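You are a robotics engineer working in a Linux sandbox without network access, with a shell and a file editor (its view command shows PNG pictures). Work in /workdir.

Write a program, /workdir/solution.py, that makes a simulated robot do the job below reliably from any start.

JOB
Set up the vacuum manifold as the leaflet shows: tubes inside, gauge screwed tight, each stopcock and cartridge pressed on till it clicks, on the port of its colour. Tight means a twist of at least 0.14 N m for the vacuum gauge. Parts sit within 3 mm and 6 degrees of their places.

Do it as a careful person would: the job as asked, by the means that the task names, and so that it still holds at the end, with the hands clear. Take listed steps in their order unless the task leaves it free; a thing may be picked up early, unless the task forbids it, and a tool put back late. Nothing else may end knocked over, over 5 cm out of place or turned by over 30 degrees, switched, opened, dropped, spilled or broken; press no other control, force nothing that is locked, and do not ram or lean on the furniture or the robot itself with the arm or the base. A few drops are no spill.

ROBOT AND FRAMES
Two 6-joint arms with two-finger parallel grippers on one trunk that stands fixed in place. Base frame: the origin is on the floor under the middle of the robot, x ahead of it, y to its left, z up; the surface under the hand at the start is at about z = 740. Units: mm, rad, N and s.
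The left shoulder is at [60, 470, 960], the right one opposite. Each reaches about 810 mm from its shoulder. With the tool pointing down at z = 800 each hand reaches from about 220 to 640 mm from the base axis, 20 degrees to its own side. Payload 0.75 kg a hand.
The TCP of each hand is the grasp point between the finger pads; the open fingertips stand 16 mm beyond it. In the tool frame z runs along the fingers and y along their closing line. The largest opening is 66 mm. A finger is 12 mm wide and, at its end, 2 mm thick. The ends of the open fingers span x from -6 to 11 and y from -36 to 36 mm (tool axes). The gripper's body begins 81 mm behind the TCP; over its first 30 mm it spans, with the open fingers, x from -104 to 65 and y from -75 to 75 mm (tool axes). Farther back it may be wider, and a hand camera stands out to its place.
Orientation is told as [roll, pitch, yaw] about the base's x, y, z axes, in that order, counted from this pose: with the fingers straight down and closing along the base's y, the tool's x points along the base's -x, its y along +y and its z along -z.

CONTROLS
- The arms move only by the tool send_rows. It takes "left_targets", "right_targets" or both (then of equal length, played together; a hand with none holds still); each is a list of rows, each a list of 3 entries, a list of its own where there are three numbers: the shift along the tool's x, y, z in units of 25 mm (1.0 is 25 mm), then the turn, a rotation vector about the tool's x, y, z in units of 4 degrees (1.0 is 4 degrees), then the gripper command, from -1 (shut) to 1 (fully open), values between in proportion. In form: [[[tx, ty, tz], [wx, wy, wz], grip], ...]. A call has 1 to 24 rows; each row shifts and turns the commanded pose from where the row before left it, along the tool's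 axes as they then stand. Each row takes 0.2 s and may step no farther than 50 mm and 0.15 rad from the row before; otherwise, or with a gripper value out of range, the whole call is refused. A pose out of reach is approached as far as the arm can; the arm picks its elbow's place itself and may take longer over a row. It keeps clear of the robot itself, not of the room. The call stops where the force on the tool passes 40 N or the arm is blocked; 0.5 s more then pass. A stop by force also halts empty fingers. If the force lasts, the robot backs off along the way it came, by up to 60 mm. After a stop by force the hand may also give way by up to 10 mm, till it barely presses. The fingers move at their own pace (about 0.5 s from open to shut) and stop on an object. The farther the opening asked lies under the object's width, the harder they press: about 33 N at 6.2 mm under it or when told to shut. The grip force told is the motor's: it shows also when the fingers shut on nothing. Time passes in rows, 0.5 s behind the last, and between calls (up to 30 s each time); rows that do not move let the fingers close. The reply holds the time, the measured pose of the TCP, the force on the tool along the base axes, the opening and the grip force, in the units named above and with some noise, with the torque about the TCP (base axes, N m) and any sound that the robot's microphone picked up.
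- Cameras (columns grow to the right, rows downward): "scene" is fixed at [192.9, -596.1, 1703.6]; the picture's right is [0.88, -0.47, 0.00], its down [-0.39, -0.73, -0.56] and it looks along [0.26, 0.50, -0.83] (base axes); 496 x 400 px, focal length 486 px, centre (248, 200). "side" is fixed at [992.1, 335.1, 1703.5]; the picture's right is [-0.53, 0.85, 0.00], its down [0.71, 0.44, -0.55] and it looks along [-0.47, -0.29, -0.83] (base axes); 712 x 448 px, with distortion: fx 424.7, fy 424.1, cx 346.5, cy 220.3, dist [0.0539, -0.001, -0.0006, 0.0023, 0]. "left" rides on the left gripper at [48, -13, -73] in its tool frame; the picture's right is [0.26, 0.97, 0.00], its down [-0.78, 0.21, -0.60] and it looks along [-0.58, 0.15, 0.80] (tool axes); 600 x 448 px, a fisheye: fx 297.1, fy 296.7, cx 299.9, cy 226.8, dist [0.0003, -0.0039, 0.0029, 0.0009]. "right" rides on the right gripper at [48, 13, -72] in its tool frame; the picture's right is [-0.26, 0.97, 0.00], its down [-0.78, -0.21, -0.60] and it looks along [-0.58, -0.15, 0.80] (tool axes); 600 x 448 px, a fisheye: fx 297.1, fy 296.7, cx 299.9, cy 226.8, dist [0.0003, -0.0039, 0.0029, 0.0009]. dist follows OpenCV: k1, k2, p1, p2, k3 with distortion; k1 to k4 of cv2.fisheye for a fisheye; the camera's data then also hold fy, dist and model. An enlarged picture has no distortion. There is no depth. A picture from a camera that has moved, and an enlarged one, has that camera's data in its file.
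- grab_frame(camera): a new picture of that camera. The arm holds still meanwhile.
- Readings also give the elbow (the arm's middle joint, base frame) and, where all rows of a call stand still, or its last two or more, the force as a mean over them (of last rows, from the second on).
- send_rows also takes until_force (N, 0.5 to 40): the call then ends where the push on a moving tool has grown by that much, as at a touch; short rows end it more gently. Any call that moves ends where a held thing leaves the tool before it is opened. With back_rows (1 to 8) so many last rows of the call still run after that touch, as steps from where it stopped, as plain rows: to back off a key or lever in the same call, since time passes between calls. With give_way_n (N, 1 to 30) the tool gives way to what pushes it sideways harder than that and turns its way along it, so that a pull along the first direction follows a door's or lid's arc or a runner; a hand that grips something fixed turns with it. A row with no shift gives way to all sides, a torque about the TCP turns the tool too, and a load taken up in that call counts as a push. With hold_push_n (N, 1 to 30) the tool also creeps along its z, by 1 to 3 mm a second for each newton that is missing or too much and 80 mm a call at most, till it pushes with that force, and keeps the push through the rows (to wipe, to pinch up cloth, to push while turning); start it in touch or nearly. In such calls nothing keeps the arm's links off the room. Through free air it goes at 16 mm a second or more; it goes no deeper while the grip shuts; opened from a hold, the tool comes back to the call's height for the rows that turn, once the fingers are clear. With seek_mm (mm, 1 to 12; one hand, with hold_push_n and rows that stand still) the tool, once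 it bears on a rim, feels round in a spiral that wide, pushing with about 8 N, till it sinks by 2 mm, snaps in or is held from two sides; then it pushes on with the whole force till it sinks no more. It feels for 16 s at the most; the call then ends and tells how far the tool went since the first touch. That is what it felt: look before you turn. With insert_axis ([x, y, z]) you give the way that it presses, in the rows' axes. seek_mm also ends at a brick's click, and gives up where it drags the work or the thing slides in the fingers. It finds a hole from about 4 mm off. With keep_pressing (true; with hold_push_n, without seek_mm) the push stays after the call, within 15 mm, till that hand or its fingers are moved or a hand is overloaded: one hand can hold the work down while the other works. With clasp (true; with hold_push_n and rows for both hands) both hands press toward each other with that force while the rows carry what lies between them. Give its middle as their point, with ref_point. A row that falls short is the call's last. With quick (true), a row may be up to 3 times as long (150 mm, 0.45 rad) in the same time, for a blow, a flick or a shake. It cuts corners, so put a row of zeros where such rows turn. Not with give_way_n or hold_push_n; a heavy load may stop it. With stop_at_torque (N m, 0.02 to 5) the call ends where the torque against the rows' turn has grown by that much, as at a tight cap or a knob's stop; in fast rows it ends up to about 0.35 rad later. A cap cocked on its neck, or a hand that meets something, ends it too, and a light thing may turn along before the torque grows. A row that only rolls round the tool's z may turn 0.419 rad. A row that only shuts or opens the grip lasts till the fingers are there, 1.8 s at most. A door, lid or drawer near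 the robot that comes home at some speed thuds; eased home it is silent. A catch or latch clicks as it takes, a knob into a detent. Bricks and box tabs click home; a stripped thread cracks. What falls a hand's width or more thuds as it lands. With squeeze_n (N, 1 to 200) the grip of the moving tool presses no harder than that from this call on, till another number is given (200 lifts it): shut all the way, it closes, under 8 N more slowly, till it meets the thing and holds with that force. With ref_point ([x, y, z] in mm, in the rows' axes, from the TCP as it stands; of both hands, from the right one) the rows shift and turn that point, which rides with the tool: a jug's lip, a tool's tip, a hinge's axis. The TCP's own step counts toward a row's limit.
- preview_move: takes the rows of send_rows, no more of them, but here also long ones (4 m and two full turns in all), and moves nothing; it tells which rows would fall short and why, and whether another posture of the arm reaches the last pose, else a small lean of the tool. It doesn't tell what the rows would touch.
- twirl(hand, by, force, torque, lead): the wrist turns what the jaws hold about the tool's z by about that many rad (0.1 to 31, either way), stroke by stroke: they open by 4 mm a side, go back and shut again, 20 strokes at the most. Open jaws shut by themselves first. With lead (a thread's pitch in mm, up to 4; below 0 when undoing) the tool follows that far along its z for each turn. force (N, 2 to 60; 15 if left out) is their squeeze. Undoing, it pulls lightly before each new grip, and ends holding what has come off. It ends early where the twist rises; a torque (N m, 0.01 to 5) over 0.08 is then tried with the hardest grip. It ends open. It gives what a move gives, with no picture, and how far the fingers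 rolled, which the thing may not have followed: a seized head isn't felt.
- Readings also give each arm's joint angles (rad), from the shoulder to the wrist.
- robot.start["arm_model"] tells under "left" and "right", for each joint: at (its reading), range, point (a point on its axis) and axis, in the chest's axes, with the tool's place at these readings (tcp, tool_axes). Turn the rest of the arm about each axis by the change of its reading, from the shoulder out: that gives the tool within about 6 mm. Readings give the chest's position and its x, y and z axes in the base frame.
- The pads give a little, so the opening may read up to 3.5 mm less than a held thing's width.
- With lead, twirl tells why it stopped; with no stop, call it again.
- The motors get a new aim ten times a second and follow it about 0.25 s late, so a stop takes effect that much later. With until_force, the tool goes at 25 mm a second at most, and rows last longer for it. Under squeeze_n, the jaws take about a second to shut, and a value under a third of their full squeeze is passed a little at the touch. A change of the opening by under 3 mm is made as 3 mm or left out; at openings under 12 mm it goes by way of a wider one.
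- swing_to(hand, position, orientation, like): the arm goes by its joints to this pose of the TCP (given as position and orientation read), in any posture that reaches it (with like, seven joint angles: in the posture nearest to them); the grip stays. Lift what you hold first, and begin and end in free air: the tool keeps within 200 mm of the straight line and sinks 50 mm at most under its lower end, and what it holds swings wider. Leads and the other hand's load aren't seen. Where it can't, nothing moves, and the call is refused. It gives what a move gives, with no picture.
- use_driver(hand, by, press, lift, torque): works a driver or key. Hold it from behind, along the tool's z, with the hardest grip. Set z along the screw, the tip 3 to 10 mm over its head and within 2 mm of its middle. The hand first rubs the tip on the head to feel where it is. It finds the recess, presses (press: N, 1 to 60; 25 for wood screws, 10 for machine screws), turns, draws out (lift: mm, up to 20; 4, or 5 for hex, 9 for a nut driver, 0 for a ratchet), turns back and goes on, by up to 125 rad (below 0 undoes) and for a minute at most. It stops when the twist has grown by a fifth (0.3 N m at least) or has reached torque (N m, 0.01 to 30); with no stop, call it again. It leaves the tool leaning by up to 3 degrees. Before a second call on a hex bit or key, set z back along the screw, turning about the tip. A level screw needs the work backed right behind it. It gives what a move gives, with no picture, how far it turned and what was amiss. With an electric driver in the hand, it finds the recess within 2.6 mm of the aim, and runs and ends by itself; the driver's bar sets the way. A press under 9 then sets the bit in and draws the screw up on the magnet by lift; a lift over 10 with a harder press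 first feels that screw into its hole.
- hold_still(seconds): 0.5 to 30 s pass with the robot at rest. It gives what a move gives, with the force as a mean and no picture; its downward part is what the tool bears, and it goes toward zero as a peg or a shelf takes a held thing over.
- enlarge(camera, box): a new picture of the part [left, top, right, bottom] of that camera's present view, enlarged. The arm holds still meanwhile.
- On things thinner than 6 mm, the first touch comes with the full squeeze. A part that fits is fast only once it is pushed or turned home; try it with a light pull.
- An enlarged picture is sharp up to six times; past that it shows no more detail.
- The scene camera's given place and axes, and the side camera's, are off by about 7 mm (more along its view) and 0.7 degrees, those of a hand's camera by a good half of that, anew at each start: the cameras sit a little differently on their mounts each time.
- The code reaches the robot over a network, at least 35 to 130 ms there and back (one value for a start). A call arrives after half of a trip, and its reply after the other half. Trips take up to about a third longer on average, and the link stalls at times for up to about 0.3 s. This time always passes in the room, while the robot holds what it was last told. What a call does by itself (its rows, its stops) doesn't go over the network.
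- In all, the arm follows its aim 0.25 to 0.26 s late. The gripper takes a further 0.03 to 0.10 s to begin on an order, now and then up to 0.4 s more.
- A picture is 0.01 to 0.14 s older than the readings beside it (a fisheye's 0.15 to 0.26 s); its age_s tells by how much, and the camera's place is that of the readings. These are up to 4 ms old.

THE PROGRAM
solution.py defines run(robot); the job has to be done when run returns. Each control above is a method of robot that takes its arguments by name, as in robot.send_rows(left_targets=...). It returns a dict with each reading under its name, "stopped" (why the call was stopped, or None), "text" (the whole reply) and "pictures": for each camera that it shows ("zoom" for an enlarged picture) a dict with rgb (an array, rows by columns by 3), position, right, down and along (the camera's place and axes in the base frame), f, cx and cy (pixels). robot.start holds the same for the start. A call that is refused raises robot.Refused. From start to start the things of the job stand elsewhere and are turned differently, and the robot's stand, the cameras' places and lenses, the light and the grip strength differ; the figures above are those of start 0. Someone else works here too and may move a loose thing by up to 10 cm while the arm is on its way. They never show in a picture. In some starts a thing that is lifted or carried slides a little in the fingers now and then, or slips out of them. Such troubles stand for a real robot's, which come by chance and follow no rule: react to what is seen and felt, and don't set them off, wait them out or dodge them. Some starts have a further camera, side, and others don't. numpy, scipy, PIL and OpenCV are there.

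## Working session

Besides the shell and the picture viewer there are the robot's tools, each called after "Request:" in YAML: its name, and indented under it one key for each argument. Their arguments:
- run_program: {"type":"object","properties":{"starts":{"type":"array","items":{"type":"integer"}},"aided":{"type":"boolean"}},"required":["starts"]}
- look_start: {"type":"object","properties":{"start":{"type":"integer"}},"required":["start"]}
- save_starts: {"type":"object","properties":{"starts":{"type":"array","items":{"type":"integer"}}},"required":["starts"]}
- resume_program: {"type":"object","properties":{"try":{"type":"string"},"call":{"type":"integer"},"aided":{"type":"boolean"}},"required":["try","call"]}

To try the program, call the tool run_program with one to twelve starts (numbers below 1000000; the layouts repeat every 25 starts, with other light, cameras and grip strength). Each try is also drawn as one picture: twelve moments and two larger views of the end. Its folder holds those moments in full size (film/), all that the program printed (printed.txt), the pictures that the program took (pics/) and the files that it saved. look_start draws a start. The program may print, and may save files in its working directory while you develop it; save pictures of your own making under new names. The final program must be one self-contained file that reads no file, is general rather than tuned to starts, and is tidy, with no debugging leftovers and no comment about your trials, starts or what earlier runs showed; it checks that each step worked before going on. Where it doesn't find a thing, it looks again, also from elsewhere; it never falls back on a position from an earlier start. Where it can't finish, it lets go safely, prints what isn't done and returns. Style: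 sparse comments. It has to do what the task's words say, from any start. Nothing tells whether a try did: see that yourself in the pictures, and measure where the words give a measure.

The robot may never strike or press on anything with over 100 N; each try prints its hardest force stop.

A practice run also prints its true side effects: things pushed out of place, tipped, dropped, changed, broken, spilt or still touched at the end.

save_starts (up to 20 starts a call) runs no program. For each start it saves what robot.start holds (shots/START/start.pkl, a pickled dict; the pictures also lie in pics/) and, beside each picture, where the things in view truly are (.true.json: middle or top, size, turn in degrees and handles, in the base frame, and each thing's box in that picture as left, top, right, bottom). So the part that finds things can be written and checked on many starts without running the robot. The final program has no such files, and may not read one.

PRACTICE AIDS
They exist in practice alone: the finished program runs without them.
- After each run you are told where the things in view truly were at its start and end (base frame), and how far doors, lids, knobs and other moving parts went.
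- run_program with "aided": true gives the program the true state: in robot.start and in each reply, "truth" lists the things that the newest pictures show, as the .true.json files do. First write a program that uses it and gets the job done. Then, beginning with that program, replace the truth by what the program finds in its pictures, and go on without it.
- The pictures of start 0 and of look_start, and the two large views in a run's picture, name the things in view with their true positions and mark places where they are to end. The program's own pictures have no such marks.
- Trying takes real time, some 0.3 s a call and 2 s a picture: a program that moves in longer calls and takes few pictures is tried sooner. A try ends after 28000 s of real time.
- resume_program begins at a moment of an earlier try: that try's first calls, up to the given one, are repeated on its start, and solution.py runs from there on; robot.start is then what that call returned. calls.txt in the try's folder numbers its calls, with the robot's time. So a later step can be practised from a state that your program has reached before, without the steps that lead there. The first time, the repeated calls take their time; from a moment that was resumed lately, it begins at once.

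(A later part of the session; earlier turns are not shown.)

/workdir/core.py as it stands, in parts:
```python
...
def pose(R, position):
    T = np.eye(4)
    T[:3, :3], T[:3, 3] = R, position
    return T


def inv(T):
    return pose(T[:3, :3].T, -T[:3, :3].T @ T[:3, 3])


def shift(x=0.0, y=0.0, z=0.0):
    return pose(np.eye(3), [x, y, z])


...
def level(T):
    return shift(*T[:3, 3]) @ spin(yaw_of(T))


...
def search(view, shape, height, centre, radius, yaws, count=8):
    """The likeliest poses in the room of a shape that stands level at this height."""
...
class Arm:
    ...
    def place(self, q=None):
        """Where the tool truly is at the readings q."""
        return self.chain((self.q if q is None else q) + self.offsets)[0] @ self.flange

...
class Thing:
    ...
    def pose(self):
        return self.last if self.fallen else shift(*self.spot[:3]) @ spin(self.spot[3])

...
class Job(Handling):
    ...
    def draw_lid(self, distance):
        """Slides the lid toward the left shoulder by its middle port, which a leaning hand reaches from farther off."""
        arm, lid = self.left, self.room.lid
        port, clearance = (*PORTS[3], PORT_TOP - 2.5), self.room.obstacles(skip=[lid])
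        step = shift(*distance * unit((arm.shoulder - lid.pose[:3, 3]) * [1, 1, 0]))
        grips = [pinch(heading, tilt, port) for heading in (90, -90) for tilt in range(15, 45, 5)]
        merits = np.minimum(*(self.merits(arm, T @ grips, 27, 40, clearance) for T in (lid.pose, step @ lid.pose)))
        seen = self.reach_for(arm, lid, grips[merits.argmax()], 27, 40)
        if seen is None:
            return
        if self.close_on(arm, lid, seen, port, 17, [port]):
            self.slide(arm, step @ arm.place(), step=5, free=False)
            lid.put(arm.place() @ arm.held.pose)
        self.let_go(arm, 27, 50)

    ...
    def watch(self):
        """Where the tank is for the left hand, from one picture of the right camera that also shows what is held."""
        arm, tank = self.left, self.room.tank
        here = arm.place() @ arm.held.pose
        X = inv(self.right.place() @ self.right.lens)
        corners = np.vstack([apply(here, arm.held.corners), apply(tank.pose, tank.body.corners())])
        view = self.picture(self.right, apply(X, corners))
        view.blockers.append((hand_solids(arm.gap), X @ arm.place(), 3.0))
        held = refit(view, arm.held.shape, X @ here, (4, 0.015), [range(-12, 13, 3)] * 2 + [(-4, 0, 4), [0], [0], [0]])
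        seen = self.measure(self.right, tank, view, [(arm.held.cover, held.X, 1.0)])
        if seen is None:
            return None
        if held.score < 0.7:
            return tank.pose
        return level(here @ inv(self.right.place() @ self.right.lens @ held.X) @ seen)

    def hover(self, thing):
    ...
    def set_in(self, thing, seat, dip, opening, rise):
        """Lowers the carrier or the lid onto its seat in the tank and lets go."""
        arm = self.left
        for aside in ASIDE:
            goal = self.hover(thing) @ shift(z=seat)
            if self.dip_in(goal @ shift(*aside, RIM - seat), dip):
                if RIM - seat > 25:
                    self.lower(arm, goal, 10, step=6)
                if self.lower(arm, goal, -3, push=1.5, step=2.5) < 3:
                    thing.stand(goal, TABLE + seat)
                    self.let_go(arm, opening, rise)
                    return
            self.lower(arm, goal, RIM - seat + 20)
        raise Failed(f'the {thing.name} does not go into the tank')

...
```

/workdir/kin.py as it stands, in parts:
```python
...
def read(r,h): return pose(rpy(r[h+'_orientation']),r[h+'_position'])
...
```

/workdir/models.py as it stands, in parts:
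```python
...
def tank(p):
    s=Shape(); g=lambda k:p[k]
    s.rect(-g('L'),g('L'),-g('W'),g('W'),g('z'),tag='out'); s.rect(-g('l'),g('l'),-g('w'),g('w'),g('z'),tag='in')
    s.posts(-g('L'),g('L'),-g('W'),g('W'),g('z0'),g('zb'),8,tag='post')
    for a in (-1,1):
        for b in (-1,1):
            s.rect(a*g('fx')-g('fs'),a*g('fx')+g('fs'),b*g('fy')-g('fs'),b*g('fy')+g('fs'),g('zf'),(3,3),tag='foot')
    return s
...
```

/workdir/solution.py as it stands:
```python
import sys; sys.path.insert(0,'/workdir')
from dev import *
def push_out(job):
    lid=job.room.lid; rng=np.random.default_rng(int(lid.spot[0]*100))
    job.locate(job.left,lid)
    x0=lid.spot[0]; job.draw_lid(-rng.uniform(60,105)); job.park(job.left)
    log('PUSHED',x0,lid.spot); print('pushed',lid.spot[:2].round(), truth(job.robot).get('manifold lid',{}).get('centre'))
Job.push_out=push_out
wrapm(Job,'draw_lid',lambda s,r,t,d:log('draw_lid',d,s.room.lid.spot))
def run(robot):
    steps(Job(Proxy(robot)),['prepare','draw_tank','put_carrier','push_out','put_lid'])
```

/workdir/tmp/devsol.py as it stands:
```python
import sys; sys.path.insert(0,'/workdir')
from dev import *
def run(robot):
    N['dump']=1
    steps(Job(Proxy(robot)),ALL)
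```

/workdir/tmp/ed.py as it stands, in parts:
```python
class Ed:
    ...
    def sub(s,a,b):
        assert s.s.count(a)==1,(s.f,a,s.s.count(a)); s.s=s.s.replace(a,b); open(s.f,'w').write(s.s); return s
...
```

```bash
cd /workdir && awk '/===== push_out/{f=1} f' runs/051_start20/log.txt | grep -v -E "^\[[0-9]+\] +(best|>>)|checkpoint" | cut -c1-190 | head -90; grep calib runs/051_start20/log.txt
```

```text
[87] ===== push_out
[88] travel left [571.3 343.5 922.6] miss [-1.4  0.1 -3.1] 0.5 deg gap 66.0 str 514 q5 1.15 bias [ 0.9 -4.   1.3  0.2 -0.7  2. ]
[89] measure left lid (array([643.1, 350.3, 741.9]), -90.2, 'lean 0.0') sc 0.94 sh 0.94 n 622 d [-0.4  0.1  0.5] [0. 0. 0.] 0.2s
[90] travel left [622.  345.2 836.4] miss [-0.3  0.8 -2.3] 0.3 deg gap 66.0 str 484 q5 0.56 bias [ 0.9 -4.8  1.4  0.8 -0.9  0.6]
[91] measure left lid (array([643.4, 349.3, 742. ]), -90.5, 'lean 0.3') sc 0.87 sh 0.94 n 520 d [ 1.7 -0.2  0.4] [ 0.2 -0.4 -0.2] 0.9s
[92] slide left [622.2 344.7 832.9] miss [-0.6 -1.  -0.4] 0.2 deg gap 27.0 str 483 q5 0.55 bias [ 0.9 -4.8  1.2  0.8 -0.9  0.6]
[93] slide left [622.2 344.7 796.9] miss [-0.1  0.3 -0.8] 0.2 deg gap 27.0 str 481 q5 0.47 bias [ 0.9 -5.3  1.  -1.  -0.8  3.1]
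[94] measure left lid (array([643.3, 350.8, 742. ]), -90.5, 'lean 0.2') sc 0.69 sh 0.50 n 222 d [-0.7  0.   0.4] [ 0.2 -0.1 -0. ] 0.6s
[95] slide left [622.1 346.1 796.8] miss [-0.9  0.3 -2.1] 0.4 deg gap 27.0 str 481 q5 0.47 bias [ 0.9 -5.3  1.  -1.  -0.8  3.1]
[96] slide left [622.1 346.1 796.8] miss [-0.3  0.1 -1.3] 0.2 deg gap 27.0 str 481 q5 0.47 bias [ 0.9 -5.3  1.  -1.  -0.8  3.1]
[97] jaws [('left', 0.0, 16.6, 32.5, array([622.6, 346.3, 796.4]))]
[98] slide left [696.8 331.  796.4] miss [-1.6  1.5 -0.1] 0.3 deg gap 16.6 str 556 q5 0.69 bias [ 0.9 -5.3  1.  -1.  -0.8  3.1]
[99] jaws [('left', 0.0, 16.6, 33.0, array([695.1, 332.5, 796.1]))]
[100] jaws [('left', 27, 26.6, 0.0, array([695.2, 332.5, 796.2]))]
[101] draw_lid -75.75313262578676 [715.9 337.3 740.  -90.8 740. ]
[102] travel left [330.2 423.  990.2] miss [-1.  0.  1.] 0.4 deg gap 26.6 str 360 q5 1.34 bias [ 1.5 -4.   0.3 -1.5 -0.6  2.6]
[102] PUSHED 643.0077611245573 [715.9 337.3 740.  -90.8 740. ]
[106] ===== put_lid
[107] travel left [695.8 332.6 835.4] miss [-2.9 -1.4 -3.5] 0.6 deg gap 65.5 str 574 q5 0.94 bias [ 1.7 -3.8 -2.2 -0.   0.3  2.3]
[108] measure left lid (array([716.3, 335.8, 741.7]), -94.1, 'lean 0.2') sc 0.89 sh 0.90 n 533 d [1.5 0.4 2.1] [ 0.2 -0.1 -3.2] 0.8s
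[109] slide left [695.8 332.2 833. ] miss [ 0.5  0.7 -0.4] 0.2 deg gap 26.6 str 572 q5 0.92 bias [ 1.3 -3.8 -2.2 -0.6  1.3  2.1]
[110] slide left [695.8 332.2 797. ] miss [-0.8  1.6 -2.1] 0.2 deg gap 26.6 str 570 q5 0.84 bias [ 1.3 -3.7 -3.6 -0.6  2.4  2.9]
[111] measure left lid (array([715.3, 336.5, 741.6]), -94.0, 'lean 0.1') sc 0.77 sh 0.49 n 258 d [-0.6 -1.   0.6] [ 0.1 -0.   0.1] 0.6s
[112] slide left [694.8 332.9 797. ] miss [-0.9  0.3 -0.9] 0.5 deg gap 26.6 str 569 q5 0.86 bias [ 1.3 -3.7 -3.6 -0.6  2.4  2.9]
[113] slide left [694.8 332.9 797. ] miss [-0.7  0.5 -1.1] 0.3 deg gap 26.6 str 569 q5 0.85 bias [ 1.3 -3.7 -3.6 -0.6  2.5  2.9]
[114] jaws [('left', 0.0, 16.6, 32.8, array([694.1, 333.2, 796.2]))]
[115] slide left [600.8 352.1 796.2] miss [ 1.1 -0.1  0. ] 0.3 deg gap 16.6 str 473 q5 0.54 bias [ 1.3 -3.7 -3.6 -0.6  2.5  2.9]
[116] jaws [('left', 0.0, 16.6, 33.2, array([601.7, 352. , 796.4]))]
[117] jaws [('left', 27, 26.6, 0.1, array([601.7, 352. , 796.5]))]
[118] draw_lid 95.17815391189106 [623.  355.6 740.  -93.7 740. ]
[120] travel left [608.1 360.6 821. ] miss [-1.   2.4 -1.4] 0.4 deg gap 65.5 str 558 q5 1.28 bias [ 0.4 -3.7 -4.9 -0.1  2.8  2.4]
[121] measure left lid (array([623.2, 354.7, 741.2]), -94.0, 'lean 0.2') sc 0.89 sh 0.78 n 469 d [0.7 0.2 1.4] [-0.2  0.2 -0.3] 0.8s
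[122] slide left [608.4 359.7 818.2] miss [-1.3  0.7 -1.7] 0.3 deg gap 45.6 str 559 q5 1.29 bias [ 0.4 -4.  -5.4 -0.1  2.8  2.4]
[123] slide left [608.4 359.7 782.2] miss [ 0.9  0.1 -0.5] 0.2 deg gap 45.6 str 556 q5 1.22 bias [ 0.4 -4.9 -4.  -0.1  2.5  2.4]
[124] measure left lid (array([623.3, 354.6, 741.3]), -94.0, 'lean 0.0') sc 0.89 sh 0.73 n 367 d [0.1 0.  0.5] [-0.   0.  -0.1] 0.7s
[125] jaws [('left', 0.0, 29.5, 32.8, array([609.8, 360. , 781.3]))]
[126] slide left [609.8 360.  821.3] miss [ 1.5 -0.3  4.2] 0.6 deg gap 29.5 str 560 q5 1.31 bias [ 0.4 -4.9 -4.  -0.1  2.5  2.4]
[127] inspect lid True sc 0.89 sh 0.70 n 359 pinch [-0.3 -0.1 10.9] tip d [ 0.3 -0.  -0.2] rot [-0.1  0.1 -0. ] lean 0.4 gap 29.5 0.5s
[128] travel right [ 190.1 -125.2 1035.8] miss [ 0.3 -0.5  2. ] 0.5 deg gap 65.8 str 363 q5 0.86 bias [-0.7 -1.4 -0.6  0.6 -1.  -2.9]
[130] travel left [301.8  19.  902.3] miss [ 0.5 -2.3  7.1] 0.9 deg gap 29.5 str 517 q5 1.24 bias [ 0.4 -2.5 -2.2 -0.1  2.1  1.1]
[131] inspect lid True sc 0.91 sh 0.70 n 361 pinch [-0.3 -0.  11. ] tip d [-0.1  0.1  0. ] rot [-0.1 -0.1  0.1] lean 1.0 gap 29.5 0.5s
[132] measure right tank (array([316.7,  19.1, 736.6]), -80.3, 'lean 1.3') sc 0.92 sh 0.43 n 242 d [-1.8 -0.5 -3. ] [-1.3  0.5  0.1] 0.6s
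[132] watch held sc 0.81 n 227 (array([  1.6,  -0.2, 135. ,   0.2,  -1. ,  -0.2]), 'vs tank', array([ 1.7,  0.3, -4.7,  0. ,  0. , -0. ]))
[133] slide left [302.5  17.6 891.5] miss [ 0.8 -1.3  4.3] 0.4 deg gap 29.5 str 516 q5 1.22 bias [ 0.4 -1.7  0.1 -0.1  0.5  1.1]
[134] slide left [302.5  17.6 891.5] miss [-0.4  0.6  0.2] 0.2 deg gap 29.5 str 516 q5 1.21 bias [ 0.4 -1.7 -2.  -0.1  0.5  1.1]
[135] measure right tank (array([317.1,  19.4, 736.3]), -80.3, 'lean 1.2') sc 0.91 sh 0.40 n 228 d [-1.8 -0.3 -3.2] [-1.2  0.4  0.2] 0.5s
[135] watch held sc 0.83 n 219 (array([  1. ,   2.4, 116.2,   0.1,  -0.2,  -0.4]), 'vs tank', array([ 0.4, -2.4, -3.6,  0. ,  0. ,  0.3]))
[136] slide left [299.5  19.8 890.7] miss [-1.3 -0.3  3.3] 0.5 deg gap 29.5 str 520 q5 1.27 bias [ 0.5  0.3 -2.6  1.2  0.3 -0.3]
[137] slide left [299.5  19.8 890.7] miss [ 0.4 -1.1  1.8] 0.5 deg gap 29.5 str 520 q5 1.26 bias [ 0.5  1.1 -2.6  1.2  0.3 -0.3]
[138] slide left [299.5  19.8 890.7] miss [-1.1  0.3  0.7] 0.4 deg gap 29.5 str 520 q5 1.28 bias [ 0.5  1.1 -2.6  1.2  0.3 -0.3]
[139] slide left [299.5  19.8 890.7] miss [-0.6 -0.4 -1.6] 0.2 deg gap 29.5 str 520 q5 1.26 bias [ 0.5  1.1 -2.6  1.2  1.9 -0.3]
[141] inspect lid True sc 0.91 sh 0.70 n 356 pinch [-0.3 -0.  11. ] tip d [ 0.3 -0.1  0. ] rot [ 0.1  0.6 -0.1] lean 0.1 gap 29.5 0.4s
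[141] dip_in True [  1.9   1.1 -10.2  -0.   -0.1   0. ]
[142] lower to -3 push 1.5 got [2.6 1.2 3. ] [ 0.1 -0.8  0.1] F [  5.9 -12.    5.1] gap 29.5
[143] lower to 33.0 push 0 got [-0.8 -0.1 33.2] [-0.   0.1  0.1] F [-2.3  4.3 -6.9] gap 29.5
[144] travel right [ 190.4 -124.7 1035.7] miss [-0.9 -0.2 -1.1] 0.3 deg gap 65.8 str 363 q5 0.86 bias [-0.7 -1.4 -0.6  0.6 -1.  -2.9]
[145] travel left [302.   19.6 902.2] miss [ 0.1  1.  -1. ] 0.4 deg gap 29.5 str 514 q5 1.22 bias [ 0.5  1.1 -2.6  1.2  1.9  1.1]
[146] inspect lid True sc 0.92 sh 0.70 n 358 pinch [-0.3 -0.1 10.9] tip d [ 0.4 -0.1 -0. ] rot [ 0.1  0.7 -0. ] lean 0.8 gap 29.5 0.4s
[147] measure right tank (array([316.8,  19.9, 736.8]), -80.2, 'lean 1.1') sc 0.92 sh 0.42 n 233 d [-2.3 -0.6 -2.6] [-1.   0.5  0.3] 0.5s
[147] watch held sc 0.83 n 217 (array([ -2.6,  -0.4, 127.3,  -0.3,   0.7,   0.4]), 'vs tank', array([ 1.3,  0.6, -5.3,  0. ,  0. ,  0. ]))
[148] slide left [302.8  18.7 890.7] miss [ 1.3 -0.2  3.8] 0.3 deg gap 29.5 str 510 q5 1.18 bias [ 0.5  2.3 -1.3  1.2  0.7  1.1]
[149] slide left [302.8  18.7 890.7] miss [ 0.4 -1.3  1.6] 0.4 deg gap 29.5 str 510 q5 1.17 bias [ 0.5  2.3 -1.3  1.2  0.7  1.1]
[150] slide left [302.8  18.7 890.7] miss [-1.4  1.6 -3. ] 0.3 deg gap 29.5 str 510 q5 1.17 bias [ 0.5  2.3 -1.3  1.2  0.7  1.1]
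[151] slide left [302.8  18.7 890.7] miss [-0.4  0.   1. ] 0.2 deg gap 29.5 str 510 q5 1.18 bias [ 0.5  2.3 -0.6  1.2 -0.7  1.1]
[152] measure right tank (array([317.3,  19.7, 736.6]), -80.3, 'lean 1.3') sc 0.90 sh 0.40 n 217 d [-1.7 -0.3 -2.7] [-1.2  0.6  0.2] 0.6s
[152] watch held sc 0.79 n 207 (array([  0.6,  -0.7, 118. ,  -0.1,   0.1,  -0.4]), 'vs tank', array([ 0.7,  0.7, -5.3,  0. ,  0. ,  0.3]))
[153] slide left [302.8  20.7 888.9] miss [ 0.  -0.6  0.6] 0.2 deg gap 29.5 str 516 q5 1.23 bias [ 0.5  2.4 -0.3  1.8 -0.4  0.2]
[155] inspect lid True sc 0.89 sh 0.70 n 353 pinch [-0.3 -0.1 11. ] tip d [ 0.3 -0.1  0.1] rot [ 0.2  0.6 -0. ] lean 0.1 gap 29.5 0.4s
[155] dip_in False [ 2.6 -0.8 -8.4  0.1 -0.  -0.2]
[156] lower to 33.0 push 0 got [-0.4  0.3 30.4] [-0.   0.1  0. ] F [-1.1  4.2 -7.6] gap 29.5
[157] travel right [ 190.7 -124.3 1035.5] miss [-1.3  1.2  0.3] 0.3 deg gap 65.8 str 363 q5 0.86 bias [-0.7 -1.4 -0.6  0.6 -1.  -2.9]
[158] travel left [302.2  20.2 902. ] miss [ 0.1 -0.2 -0.7] 0.2 deg gap 29.5 str 509 q5 1.18 bias [ 0.5  2.3 -0.3  1.8  0.6  0.2]
[159] inspect lid True sc 0.89 sh 0.70 n 349 pinch [-0.3 -0.  10.9] tip d [ 0.  0. -0.] rot [-0.  0. -0.] lean 0.1 gap 29.5 0.5s
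[160] measure right tank (array([317.2,  19.3, 737. ]), -80.3, 'lean 1.0') sc 0.93 sh 0.41 n 238 d [-1.2 -0.6 -2.2] [-1.   0.4  0.2] 0.1s
[160] watch held sc 0.81 n 221 (array([ -1.3,   0. , 127.5,   0. ,  -0.1,   0.1]), 'vs tank', array([ 1.6,  0. , -5.2,  0. ,  0. ,  0.1]))
[161] slide left [302.5  18.7 890.8] miss [-0.3  0.4  1.2] 0.4 deg gap 29.5 str 508 q5 1.15 bias [ 0.5  4.2 -0.3  1.8  2.8  0.2]
[162] measure right tank (array([317.5,  19.5, 736.9]), -80.3, 'lean 1.0') sc 0.91 sh 0.40 n 220 d [-1.2 -0.5 -2.3] [-1.   0.4  0.1] 0.6s
[162] watch held sc 0.80 n 216 (array([  0.6,   1.1, 117.1,   0.2,  -0.3,  -0.1]), 'vs tank', array([ 0.9, -1.3, -3.9,  0. ,  0. ,  0.2]))
[163] slide left [302.   20.7 890.1] miss [-1.5  0.7 -0.9] 0.2 deg gap 29.5 str 514 q5 1.21 bias [ 0.5  4.6 -1.7  1.8  3.1  0.5]
[164] slide left [302.   20.7 890.1] miss [1.5 0.2 1.5] 0.1 deg gap 29.5 str 514 q5 1.22 bias [ 0.5  4.6 -1.7  1.8  3.1  0.5]
[165] slide left [302.   20.7 890.1] miss [ 0.  -0.9  1.5] 0.2 deg gap 29.5 str 514 q5 1.22 bias [ 0.5  4.6 -1.7  1.8  3.1  0.5]
[167] inspect lid True sc 0.89 sh 0.70 n 353 pinch [-0.3 -0.1 11. ] tip d [ 0.3 -0.1  0.1] rot [ 0.2  0.6 -0. ] lean 0.1 gap 29.7 0.5s
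[167] dip_in True [ 2.5  0.1 -9.5 -0.  -0.1 -0. ]
[168] lower to -3 push 1.5 got [2.7 1.2 3.7] [ 0.2 -0.4 -0. ] F [-1.1  4.   2.6] gap 29.7
[169] lower to 33.0 push 0 got [-0.5 -0.1 28.7] [-0.1  0.3  0.1] F [ 0.7 -2.  -6.1] gap 29.7
[170] travel right [ 190.9 -123.9 1035.4] miss [ 0.1  0.3 -1.1] 0.2 deg gap 65.8 str 363 q5 0.86 bias [-0.7 -1.4 -0.6  0.6 -1.  -2.9]
[171] travel left [302.3  20.6 901.9] miss [-0.  -0.3 -0.7] 0.3 deg gap 29.7 str 507 q5 1.17 bias [ 0.5  3.7 -1.7  1.8  2.1  1.8]
[172] inspect lid True sc 0.89 sh 0.69 n 351 pinch [-0.3 -0.1 10.9] tip d [ 0.3 -0.1 -0. ] rot [ 0.2  0.5 -0. ] lean 0.7 gap 29.7 0.4s
[173] measure right tank (array([317.6,  19.5, 736.5]), -80.2, 'lean 1.1') sc 0.91 sh 0.42 n 229 d [-0.9 -0.5 -2.7] [-1.   0.5  0.2] 0.6s
[173] watch held sc 0.80 n 228 (array([ -2. ,  -0.6, 128. ,  -0.3,   0.6,   0.2]), 'vs tank', array([ 2. ,  0.3, -5.6,  0. ,  0. ,  0.1]))
[519] calib left [ 1.9  0.  -0.5 -6.9 -1.9  0.1] [ 3.3  0.6 -0.4] [0.3 0.2 0.2]
[519] calib right [-1.5 -0.4  0.8  1.4  1.2 -0.3] [ 0.2  3.7 -2.3] [-0.7 -1.1 -0.7]
```

```bash
cd /workdir && cat > tmp/zstat.py <<'EOF'
import glob,re,numpy as np,sys
np.set_printoptions(precision=1,suppress=True,linewidth=200)
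for step in ('put_carrier','put_lid'):
    v=[];names=[];dips=[]
    for f in sorted(glob.glob(sys.argv[1])):
        for s in open(f).read().split('===== '):
            if not s.startswith(step): continue
            w=None;n=0
            for l in s.split('\n'):
                m=re.search(r"'vs tank', array\(\[([^\]]*)\]",l)
                if m: w=float(m[1].split(',')[2])
                m=re.search(r"dip_in (\w+) \[([^\]]*)\]",l)
                if m and w is not None and n<3:
                    d=[float(x) for x in m[2].split()]; dips.append((m[1]=='True',d[2],d[2]+w,np.hypot(d[3],d[4]),f[5:-8])); n+=1
                m=re.search(r"lower to -3 push 1.5 got \[([^\]]*)\]",l)
                if m and w is not None and n<=3: h=float(m[1].split()[2]); v.append((h,w,h+w,h+w/2)); names.append(f[5:-8])
    v=np.array(v); print(step,len(v),'cols: vs watch, watch z, vs nominal, vs mean'); print(' mean',v.mean(0),'sd',v.std(0),'min',v.min(0),'max',v.max(0))
    print(' top',[(names[i],v[i][:3]) for i in np.argsort(-v[:,2])[:5]])
    d=np.array([x[1:4] for x in dips if x[0]]); print(' dips ok',len(d),d.mean(0),d.std(0),d.max(0)); print(' dips failed',[(x[4],np.array(x[1:4])) for x in dips if not x[0]][:12])
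EOF
python3 tmp/zstat.py 'runs/0[345]*/log.txt'
```

```text
put_carrier 50 cols: vs watch, watch z, vs nominal, vs mean
 mean [-1.7  1.5 -0.2 -0.9] sd [0.9 0.6 1.  0.9] min [-2.9 -0.1 -1.6 -2.2] max [2.  3.3 3.6 2.8]
 top [('035_start79', array([2. , 1.6, 3.6])), ('051_start22', array([-0.4,  3.3,  2.9])), ('037_start101', array([0.9, 1. , 1.9])), ('037_start86', array([-1.6,  2.4,  0.8])), ('035_start83', array([-1.5,  2.1,  0.6]))]
 dips ok 50 [-13.6 -12.1   0.5] [1.2 1.3 0.5] [-9.8 -8.2  2.1]
 dips failed [('030_start52', array([-10.9,  -9.5,   3.8])), ('034_start75', array([-3.7, -1.7,  1.8])), ('035_start81', array([-3.6, -0.8,  0.3])), ('035_start81', array([-11. ,  -9.6,   5.2])), ('035_start85', array([-6.7, -5.5,  1.8])), ('037_start101', array([-3.5, -2.2,  1.5])), ('037_start101', array([-12.2, -11.4,   5.8])), ('037_start102', array([-11.2,  -9.3,   4. ])), ('037_start102', array([-1.8, -0.9,  1.1])), ('040_start100', array([-3.6, -1.9,  1.3])), ('040_start86', array([-3.6,  0.3,  0.2])), ('040_start87', array([-10.2,  -9. ,   4.1]))]
put_lid 51 cols: vs watch, watch z, vs nominal, vs mean
 mean [ 0.2 -0.4 -0.2 -0. ] sd [1.3 1.3 0.4 0.8] min [-2.  -3.9 -1.2 -1.2] max [4.  1.5 0.7 2.2]
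 top [('035_start77', array([0.5, 0.2, 0.7])), ('051_start20', array([ 3.2, -2.6,  0.6])), ('030_start52', array([-0.4,  1. ,  0.6])), ('051_start20', array([ 4. , -3.5,  0.5])), ('041_start104', array([0.2, 0.2, 0.4]))]
 dips ok 48 [-12.7 -12.9   0.2] [1.  0.5 0.1] [ -9.5 -11.4   0.4]
 dips failed [('030_start34', array([-8. , -6.9,  2.8])), ('051_start20', array([ -8.4, -13.7,   0.1]))]
```

```bash
cd /workdir && python3 - <<'EOF'
import glob,re,numpy as np
np.set_printoptions(precision=2,suppress=True,linewidth=200)
for step in ('put_carrier','put_lid'):
    v=[]
    for f in sorted(glob.glob('runs/0[345]*/log.txt')):
        for s in open(f).read().split('===== '):
            if not s.startswith(step): continue
            w=None;n=0
            for l in s.split('\n'):
                m=re.search(r"'vs tank', array\(\[([^\]]*)\]",l)
                if m: w=[float(x) for x in m[1].split(',')]
                m=re.search(r"lower to -3 push 1.5 got \[([^\]]*)\]",l)
                if m and w is not None and n<2: n+=1; v.append(w[:3]+[float(x) for x in m[1].split()])
    v=np.array(v); A=np.c_[np.ones(len(v)),v[:,2]]
    print(step,len(v))
    for k,name in ((3,'rest x'),(4,'rest y'),(5,'rest z')):
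        c=np.linalg.lstsq(A,v[:,k],rcond=None)[0]; print('  ',name,'=',c,'sd',v[:,k].std().round(2),'->',(v[:,k]-A@c).std().round(2))
EOF
```

```text
put_carrier 50
   rest x = [ 0.76 -0.48] sd 1.06 -> 1.02
   rest y = [ 0.33 -0.24] sd 0.58 -> 0.56
   rest z = [-1.31 -0.25] sd 0.86 -> 0.84
put_lid 48
   rest x = [ 0.94 -0.5 ] sd 0.76 -> 0.54
   rest y = [ 0.16 -0.11] sd 0.7 -> 0.7
   rest z = [-0.25 -0.92] sd 1.06 -> 0.38
```

```bash
cd /workdir && PYTHONPATH=tmp python3 - <<'EOF'
from ed import Ed
e=Ed('src/h_job.py')
e.sub('''        return level(here @ inv(self.right.place() @ self.right.lens @ held.X) @ seen)
''','''        seen = level(here @ inv(self.right.place() @ self.right.lens @ held.X) @ seen)
        # The table gives the height better than the picture does.
        return shift(z=tank.pose[2, 3] - seen[2, 3]) @ seen
''')
e.sub("push=1.5, step=2.5) < 3:","push=1.5, step=2.5) < 4.5:")
e.sub("for tilt in range(15, 45, 5)]\n        merits = np.minimum(*","for tilt in range(15, 60, 5)]\n        merits = np.minimum(*")
EOF
./build.sh; awk 'length>120' core.py; grep -n -E "\) < -?[0-9]|\) > -?[0-9]| < [A-Z]" src/h_job.py | cut -c1-170; rm -rf runs/03*/pics runs/040*/pics
```

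```text
49:            if apply(T, [(-130, -58, 0), (130, -58, 0)])[:, 0].min() > 240:
65:                if clearance(way, table=False) > 8:
102:            if apart(tank.pose, goal)[0] < 12 or min(arm.gap for arm in self.arms) < 4:
148:            if thing is self.room.lid and arm.stretch(thing.pose @ grip) > 580:
206:        return self.height_over(arm, rim) < -9 and lean_of(inv(rim) @ arm.place() @ arm.held.pose) < 2.2
216:                if self.lower(arm, goal, -3, push=1.5, step=2.5) < 4.5:
226:        return lean_of(seen) < 1.8 and abs(seen[2, 3] - thing.height) < 4
313:            if self.lower(arm, goal, HOLE_TOP - 16) < HOLE_TOP - 10:
342:            if self.height_over(arm, goal) < THREAD_TOP + 2.5:
346:                if self.height_over(arm, goal) < THREAD_TOP + 1.2:
390:        self.locate(self.right, thing, lambda: all(abs(thing.hues.get(key, 0)) > 0.08 for key in keys))
404:            if kind is STOPCOCK and self.inspect(arm) and abs(yaw_of(inv(goal) @ arm.place() @ arm.held.pose)) > 1.5:
413:            if self.height_over(arm, goal) < -2.5:
421:            if not self.inspect(arm) or lean_of(arm.place() @ arm.held.pose) < 1.1:
438:            if short < SOCKET - 2 and self.press(goal, kind):
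457:        if np.abs(np.angle(hues / self.port_hues)).max() > 0.6 or not self.sits(self.right, lid):
```

Request:
run_program:
  starts: [20,22,45,49]
  aided: true

```text
start 20: the program ran to its end; ended at 319 s after 158 calls; force stops 0; side effects: none; picture: runs/052_start20/film.png
truly, at the start (base frame, mm): manifold tank middle [525.0, 44.0, 793.0], turned -80.0 degrees; tube carrier middle [457.0, 372.0, 786.0], turned -106.0 degrees; manifold lid middle [635.0, 360.0, 763.0], turned -90.0 degrees; collection tube middle [677.0, -227.0, 787.0], turned -95.0 degrees; collection tube middle [674.0, -267.0, 787.0], turned -95.0 degrees; collection tube middle [671.0, -307.0, 787.0], turned -95.0 degrees; collection tube middle [668.0, -347.0, 787.0], turned -95.0 degrees; collection tube middle [665.0, -387.0, 787.0], turned -95.0 degrees; red stopcock middle [376.0, -268.0, 764.0], turned -85.0 degrees; red cartridge middle [556.0, -347.0, 782.0], turned -101.0 degrees; yellow stopcock middle [383.0, -347.0, 764.0], turned -85.0 degrees; yellow cartridge middle [578.0, -229.0, 782.0], turned -101.0 degrees; green stopcock middle [370.0, -188.0, 764.0], turned -85.0 degrees; green cartridge middle [548.0, -387.0, 782.0], turned -101.0 degrees; blue stopcock middle [373.0, -228.0, 764.0], turned -85.0 degrees; blue cartridge middle [563.0, -308.0, 782.0], turned -101.0 degrees
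truly, at the end (base frame, mm): manifold tank middle [313.0, 25.0, 793.0], turned -79.0 degrees; tube carrier middle [310.0, 23.0, 794.0], turned -79.0 degrees; manifold lid middle [314.0, 25.0, 855.0], turned -79.0 degrees; collection tube middle [677.0, -227.0, 787.0], turned -95.0 degrees; collection tube middle [674.0, -267.0, 787.0], turned -95.0 degrees; collection tube middle [671.0, -307.0, 787.0], turned -95.0 degrees; collection tube middle [668.0, -347.0, 787.0], turned -95.0 degrees; collection tube middle [665.0, -387.0, 787.0], turned -95.0 degrees; red stopcock middle [376.0, -268.0, 764.0], turned -85.0 degrees; red cartridge middle [556.0, -347.0, 782.0], turned -101.0 degrees; yellow stopcock middle [383.0, -347.0, 764.0], turned -85.0 degrees; yellow cartridge middle [578.0, -229.0, 782.0], turned -101.0 degrees; green stopcock middle [370.0, -188.0, 764.0], turned -85.0 degrees; green cartridge middle [548.0, -387.0, 782.0], turned -101.0 degrees; blue stopcock middle [373.0, -228.0, 764.0], turned -85.0 degrees; blue cartridge middle [563.0, -308.0, 782.0], turned -101.0 degrees
pushed [743. 333.] [736.0, 343.0, 763.0]
JUDGE ('BAD', 17, ['tube carrier', 'vacuum gauge unseen', 'red stopcock', 'red cartridge', 'yellow stopcock']) worst 563.9 mm 6 deg yaws [-6.0, -6.0, -6.0, -6.0] calls 158

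start 22: the program ran to its end; ended at 329 s after 168 calls; force stops 0; side effects: none; picture: runs/052_start22/film.png
truly, at the start (base frame, mm): manifold tank middle [528.0, 58.0, 793.0], turned -74.0 degrees; tube carrier middle [436.0, 342.0, 786.0], turned -96.0 degrees; manifold lid middle [642.0, 392.0, 763.0], turned -87.0 degrees; collection tube middle [663.0, -259.0, 787.0], turned -92.0 degrees; collection tube middle [662.0, -299.0, 787.0], turned -92.0 degrees; collection tube middle [661.0, -339.0, 787.0], turned -92.0 degrees; collection tube middle [659.0, -379.0, 787.0], turned -92.0 degrees; collection tube middle [658.0, -419.0, 787.0], turned -92.0 degrees; red stopcock middle [410.0, -273.0, 764.0], turned -108.0 degrees; red cartridge middle [568.0, -325.0, 782.0], turned -98.0 degrees; yellow stopcock middle [385.0, -349.0, 764.0], turned -108.0 degrees; yellow cartridge middle [584.0, -206.0, 782.0], turned -98.0 degrees; green stopcock middle [434.0, -197.0, 764.0], turned -108.0 degrees; green cartridge middle [562.0, -365.0, 782.0], turned -98.0 degrees; blue stopcock middle [422.0, -235.0, 764.0], turned -108.0 degrees; blue cartridge middle [573.0, -286.0, 782.0], turned -98.0 degrees
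truly, at the end (base frame, mm): manifold tank middle [334.0, 18.0, 793.0], turned -75.0 degrees; tube carrier middle [331.0, 16.0, 794.0], turned -75.0 degrees; manifold lid middle [334.0, 17.0, 855.0], turned -75.0 degrees; collection tube middle [663.0, -259.0, 787.0], turned -92.0 degrees; collection tube middle [662.0, -299.0, 787.0], turned -92.0 degrees; collection tube middle [661.0, -339.0, 787.0], turned -92.0 degrees; collection tube middle [659.0, -379.0, 787.0], turned -92.0 degrees; collection tube middle [658.0, -419.0, 787.0], turned -92.0 degrees; red stopcock middle [410.0, -273.0, 764.0], turned -108.0 degrees; red cartridge middle [568.0, -325.0, 782.0], turned -98.0 degrees; yellow stopcock middle [385.0, -349.0, 764.0], turned -108.0 degrees; yellow cartridge middle [584.0, -206.0, 782.0], turned -98.0 degrees; green stopcock middle [434.0, -197.0, 764.0], turned -108.0 degrees; green cartridge middle [562.0, -365.0, 782.0], turned -98.0 degrees; blue stopcock middle [422.0, -235.0, 764.0], turned -108.0 degrees; blue cartridge middle [573.0, -286.0, 782.0], turned -98.0 degrees
pushed [711. 386.] [703.0, 386.0, 763.0]
JUDGE ('BAD', 17, ['tube carrier', 'vacuum gauge unseen', 'red stopcock', 'red cartridge', 'yellow stopcock']) worst 536.7 mm 33 deg yaws [-33.0, -33.0, -33.0, -33.0] calls 168

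start 45: the program ran to its end; ended at 309 s after 153 calls; force stops 0; side effects: none; picture: runs/052_start45/film.png
truly, at the start (base frame, mm): manifold tank middle [525.0, 44.0, 793.0], turned -80.0 degrees; tube carrier middle [457.0, 372.0, 786.0], turned -106.0 degrees; manifold lid middle [635.0, 360.0, 763.0], turned -90.0 degrees; collection tube middle [677.0, -227.0, 787.0], turned -95.0 degrees; collection tube middle [674.0, -267.0, 787.0], turned -95.0 degrees; collection tube middle [671.0, -307.0, 787.0], turned -95.0 degrees; collection tube middle [668.0, -347.0, 787.0], turned -95.0 degrees; collection tube middle [665.0, -387.0, 787.0], turned -95.0 degrees; red stopcock middle [376.0, -268.0, 764.0], turned -85.0 degrees; red cartridge middle [556.0, -347.0, 782.0], turned -101.0 degrees; yellow stopcock middle [383.0, -347.0, 764.0], turned -85.0 degrees; yellow cartridge middle [578.0, -229.0, 782.0], turned -101.0 degrees; green stopcock middle [370.0, -188.0, 764.0], turned -85.0 degrees; green cartridge middle [548.0, -387.0, 782.0], turned -101.0 degrees; blue stopcock middle [373.0, -228.0, 764.0], turned -85.0 degrees; blue cartridge middle [563.0, -308.0, 782.0], turned -101.0 degrees
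truly, at the end (base frame, mm): manifold tank middle [324.0, 28.0, 793.0], turned -74.0 degrees; tube carrier middle [322.0, 25.0, 794.0], turned -75.0 degrees; manifold lid middle [325.0, 27.0, 855.0], turned -74.0 degrees; collection tube middle [677.0, -227.0, 787.0], turned -95.0 degrees; collection tube middle [674.0, -267.0, 787.0], turned -95.0 degrees; collection tube middle [671.0, -307.0, 787.0], turned -95.0 degrees; collection tube middle [668.0, -347.0, 787.0], turned -95.0 degrees; collection tube middle [665.0, -387.0, 787.0], turned -95.0 degrees; red stopcock middle [376.0, -268.0, 764.0], turned -85.0 degrees; red cartridge middle [556.0, -347.0, 782.0], turned -101.0 degrees; yellow stopcock middle [383.0, -347.0, 764.0], turned -85.0 degrees; yellow cartridge middle [578.0, -229.0, 782.0], turned -101.0 degrees; green stopcock middle [370.0, -188.0, 764.0], turned -85.0 degrees; green cartridge middle [548.0, -387.0, 782.0], turned -101.0 degrees; blue stopcock middle [373.0, -228.0, 764.0], turned -85.0 degrees; blue cartridge middle [563.0, -308.0, 782.0], turned -101.0 degrees
pushed [714. 339.] [707.0, 349.0, 763.0]
JUDGE ('BAD', 17, ['tube carrier', 'vacuum gauge unseen', 'red stopcock', 'red cartridge', 'yellow stopcock']) worst 562.2 mm 11 deg yaws [-11.0, -11.0, -11.0, -11.0] calls 153

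start 49: the program ran to its end; ended at 310 s after 158 calls; force stops 0; side effects: none; picture: runs/052_start49/film.png
truly, at the start (base frame, mm): manifold tank middle [509.0, 47.0, 793.0], turned -93.0 degrees; tube carrier middle [428.0, 326.0, 786.0], turned -102.0 degrees; manifold lid middle [622.0, 361.0, 763.0], turned -92.0 degrees; collection tube middle [737.0, -236.0, 787.0], turned -124.0 degrees; collection tube middle [715.0, -269.0, 787.0], turned -124.0 degrees; collection tube middle [693.0, -303.0, 787.0], turned -124.0 degrees; collection tube middle [671.0, -336.0, 787.0], turned -124.0 degrees; collection tube middle [648.0, -369.0, 787.0], turned -124.0 degrees; red stopcock middle [380.0, -207.0, 764.0], turned -66.0 degrees; red cartridge middle [561.0, -336.0, 782.0], turned -93.0 degrees; yellow stopcock middle [413.0, -280.0, 764.0], turned -66.0 degrees; yellow cartridge middle [568.0, -216.0, 782.0], turned -93.0 degrees; green stopcock middle [348.0, -134.0, 764.0], turned -66.0 degrees; green cartridge middle [559.0, -376.0, 782.0], turned -93.0 degrees; blue stopcock middle [364.0, -170.0, 764.0], turned -66.0 degrees; blue cartridge middle [564.0, -296.0, 782.0], turned -93.0 degrees
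truly, at the end (base frame, mm): manifold tank middle [370.0, 28.0, 793.0], turned -61.0 degrees; tube carrier middle [369.0, 25.0, 794.0], turned -61.0 degrees; manifold lid middle [370.0, 27.0, 855.0], turned -61.0 degrees; collection tube middle [737.0, -236.0, 787.0], turned -124.0 degrees; collection tube middle [715.0, -269.0, 787.0], turned -124.0 degrees; collection tube middle [693.0, -303.0, 787.0], turned -124.0 degrees; collection tube middle [671.0, -336.0, 787.0], turned -124.0 degrees; collection tube middle [648.0, -369.0, 787.0], turned -124.0 degrees; red stopcock middle [380.0, -207.0, 764.0], turned -66.0 degrees; red cartridge middle [561.0, -336.0, 782.0], turned -93.0 degrees; yellow stopcock middle [413.0, -280.0, 764.0], turned -66.0 degrees; yellow cartridge middle [568.0, -216.0, 782.0], turned -93.0 degrees; green stopcock middle [348.0, -134.0, 764.0], turned -66.0 degrees; green cartridge middle [559.0, -376.0, 782.0], turned -93.0 degrees; blue stopcock middle [364.0, -170.0, 764.0], turned -66.0 degrees; blue cartridge middle [564.0, -296.0, 782.0], turned -93.0 degrees
pushed [713. 351.] [719.0, 342.0, 763.0]
JUDGE ('BAD', 16, ['vacuum gauge unseen', 'red stopcock', 'red cartridge', 'yellow stopcock', 'yellow cartridge']) worst 549.7 mm 5 deg yaws [-5.0, -5.0, -5.0, -5.0] calls 158
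```

```bash
cd /workdir && rm -rf tmp/src_v9 && cp -r src tmp/src_v9 && cp tmp/devsol.py solution.py
```

```text
(no output)
```

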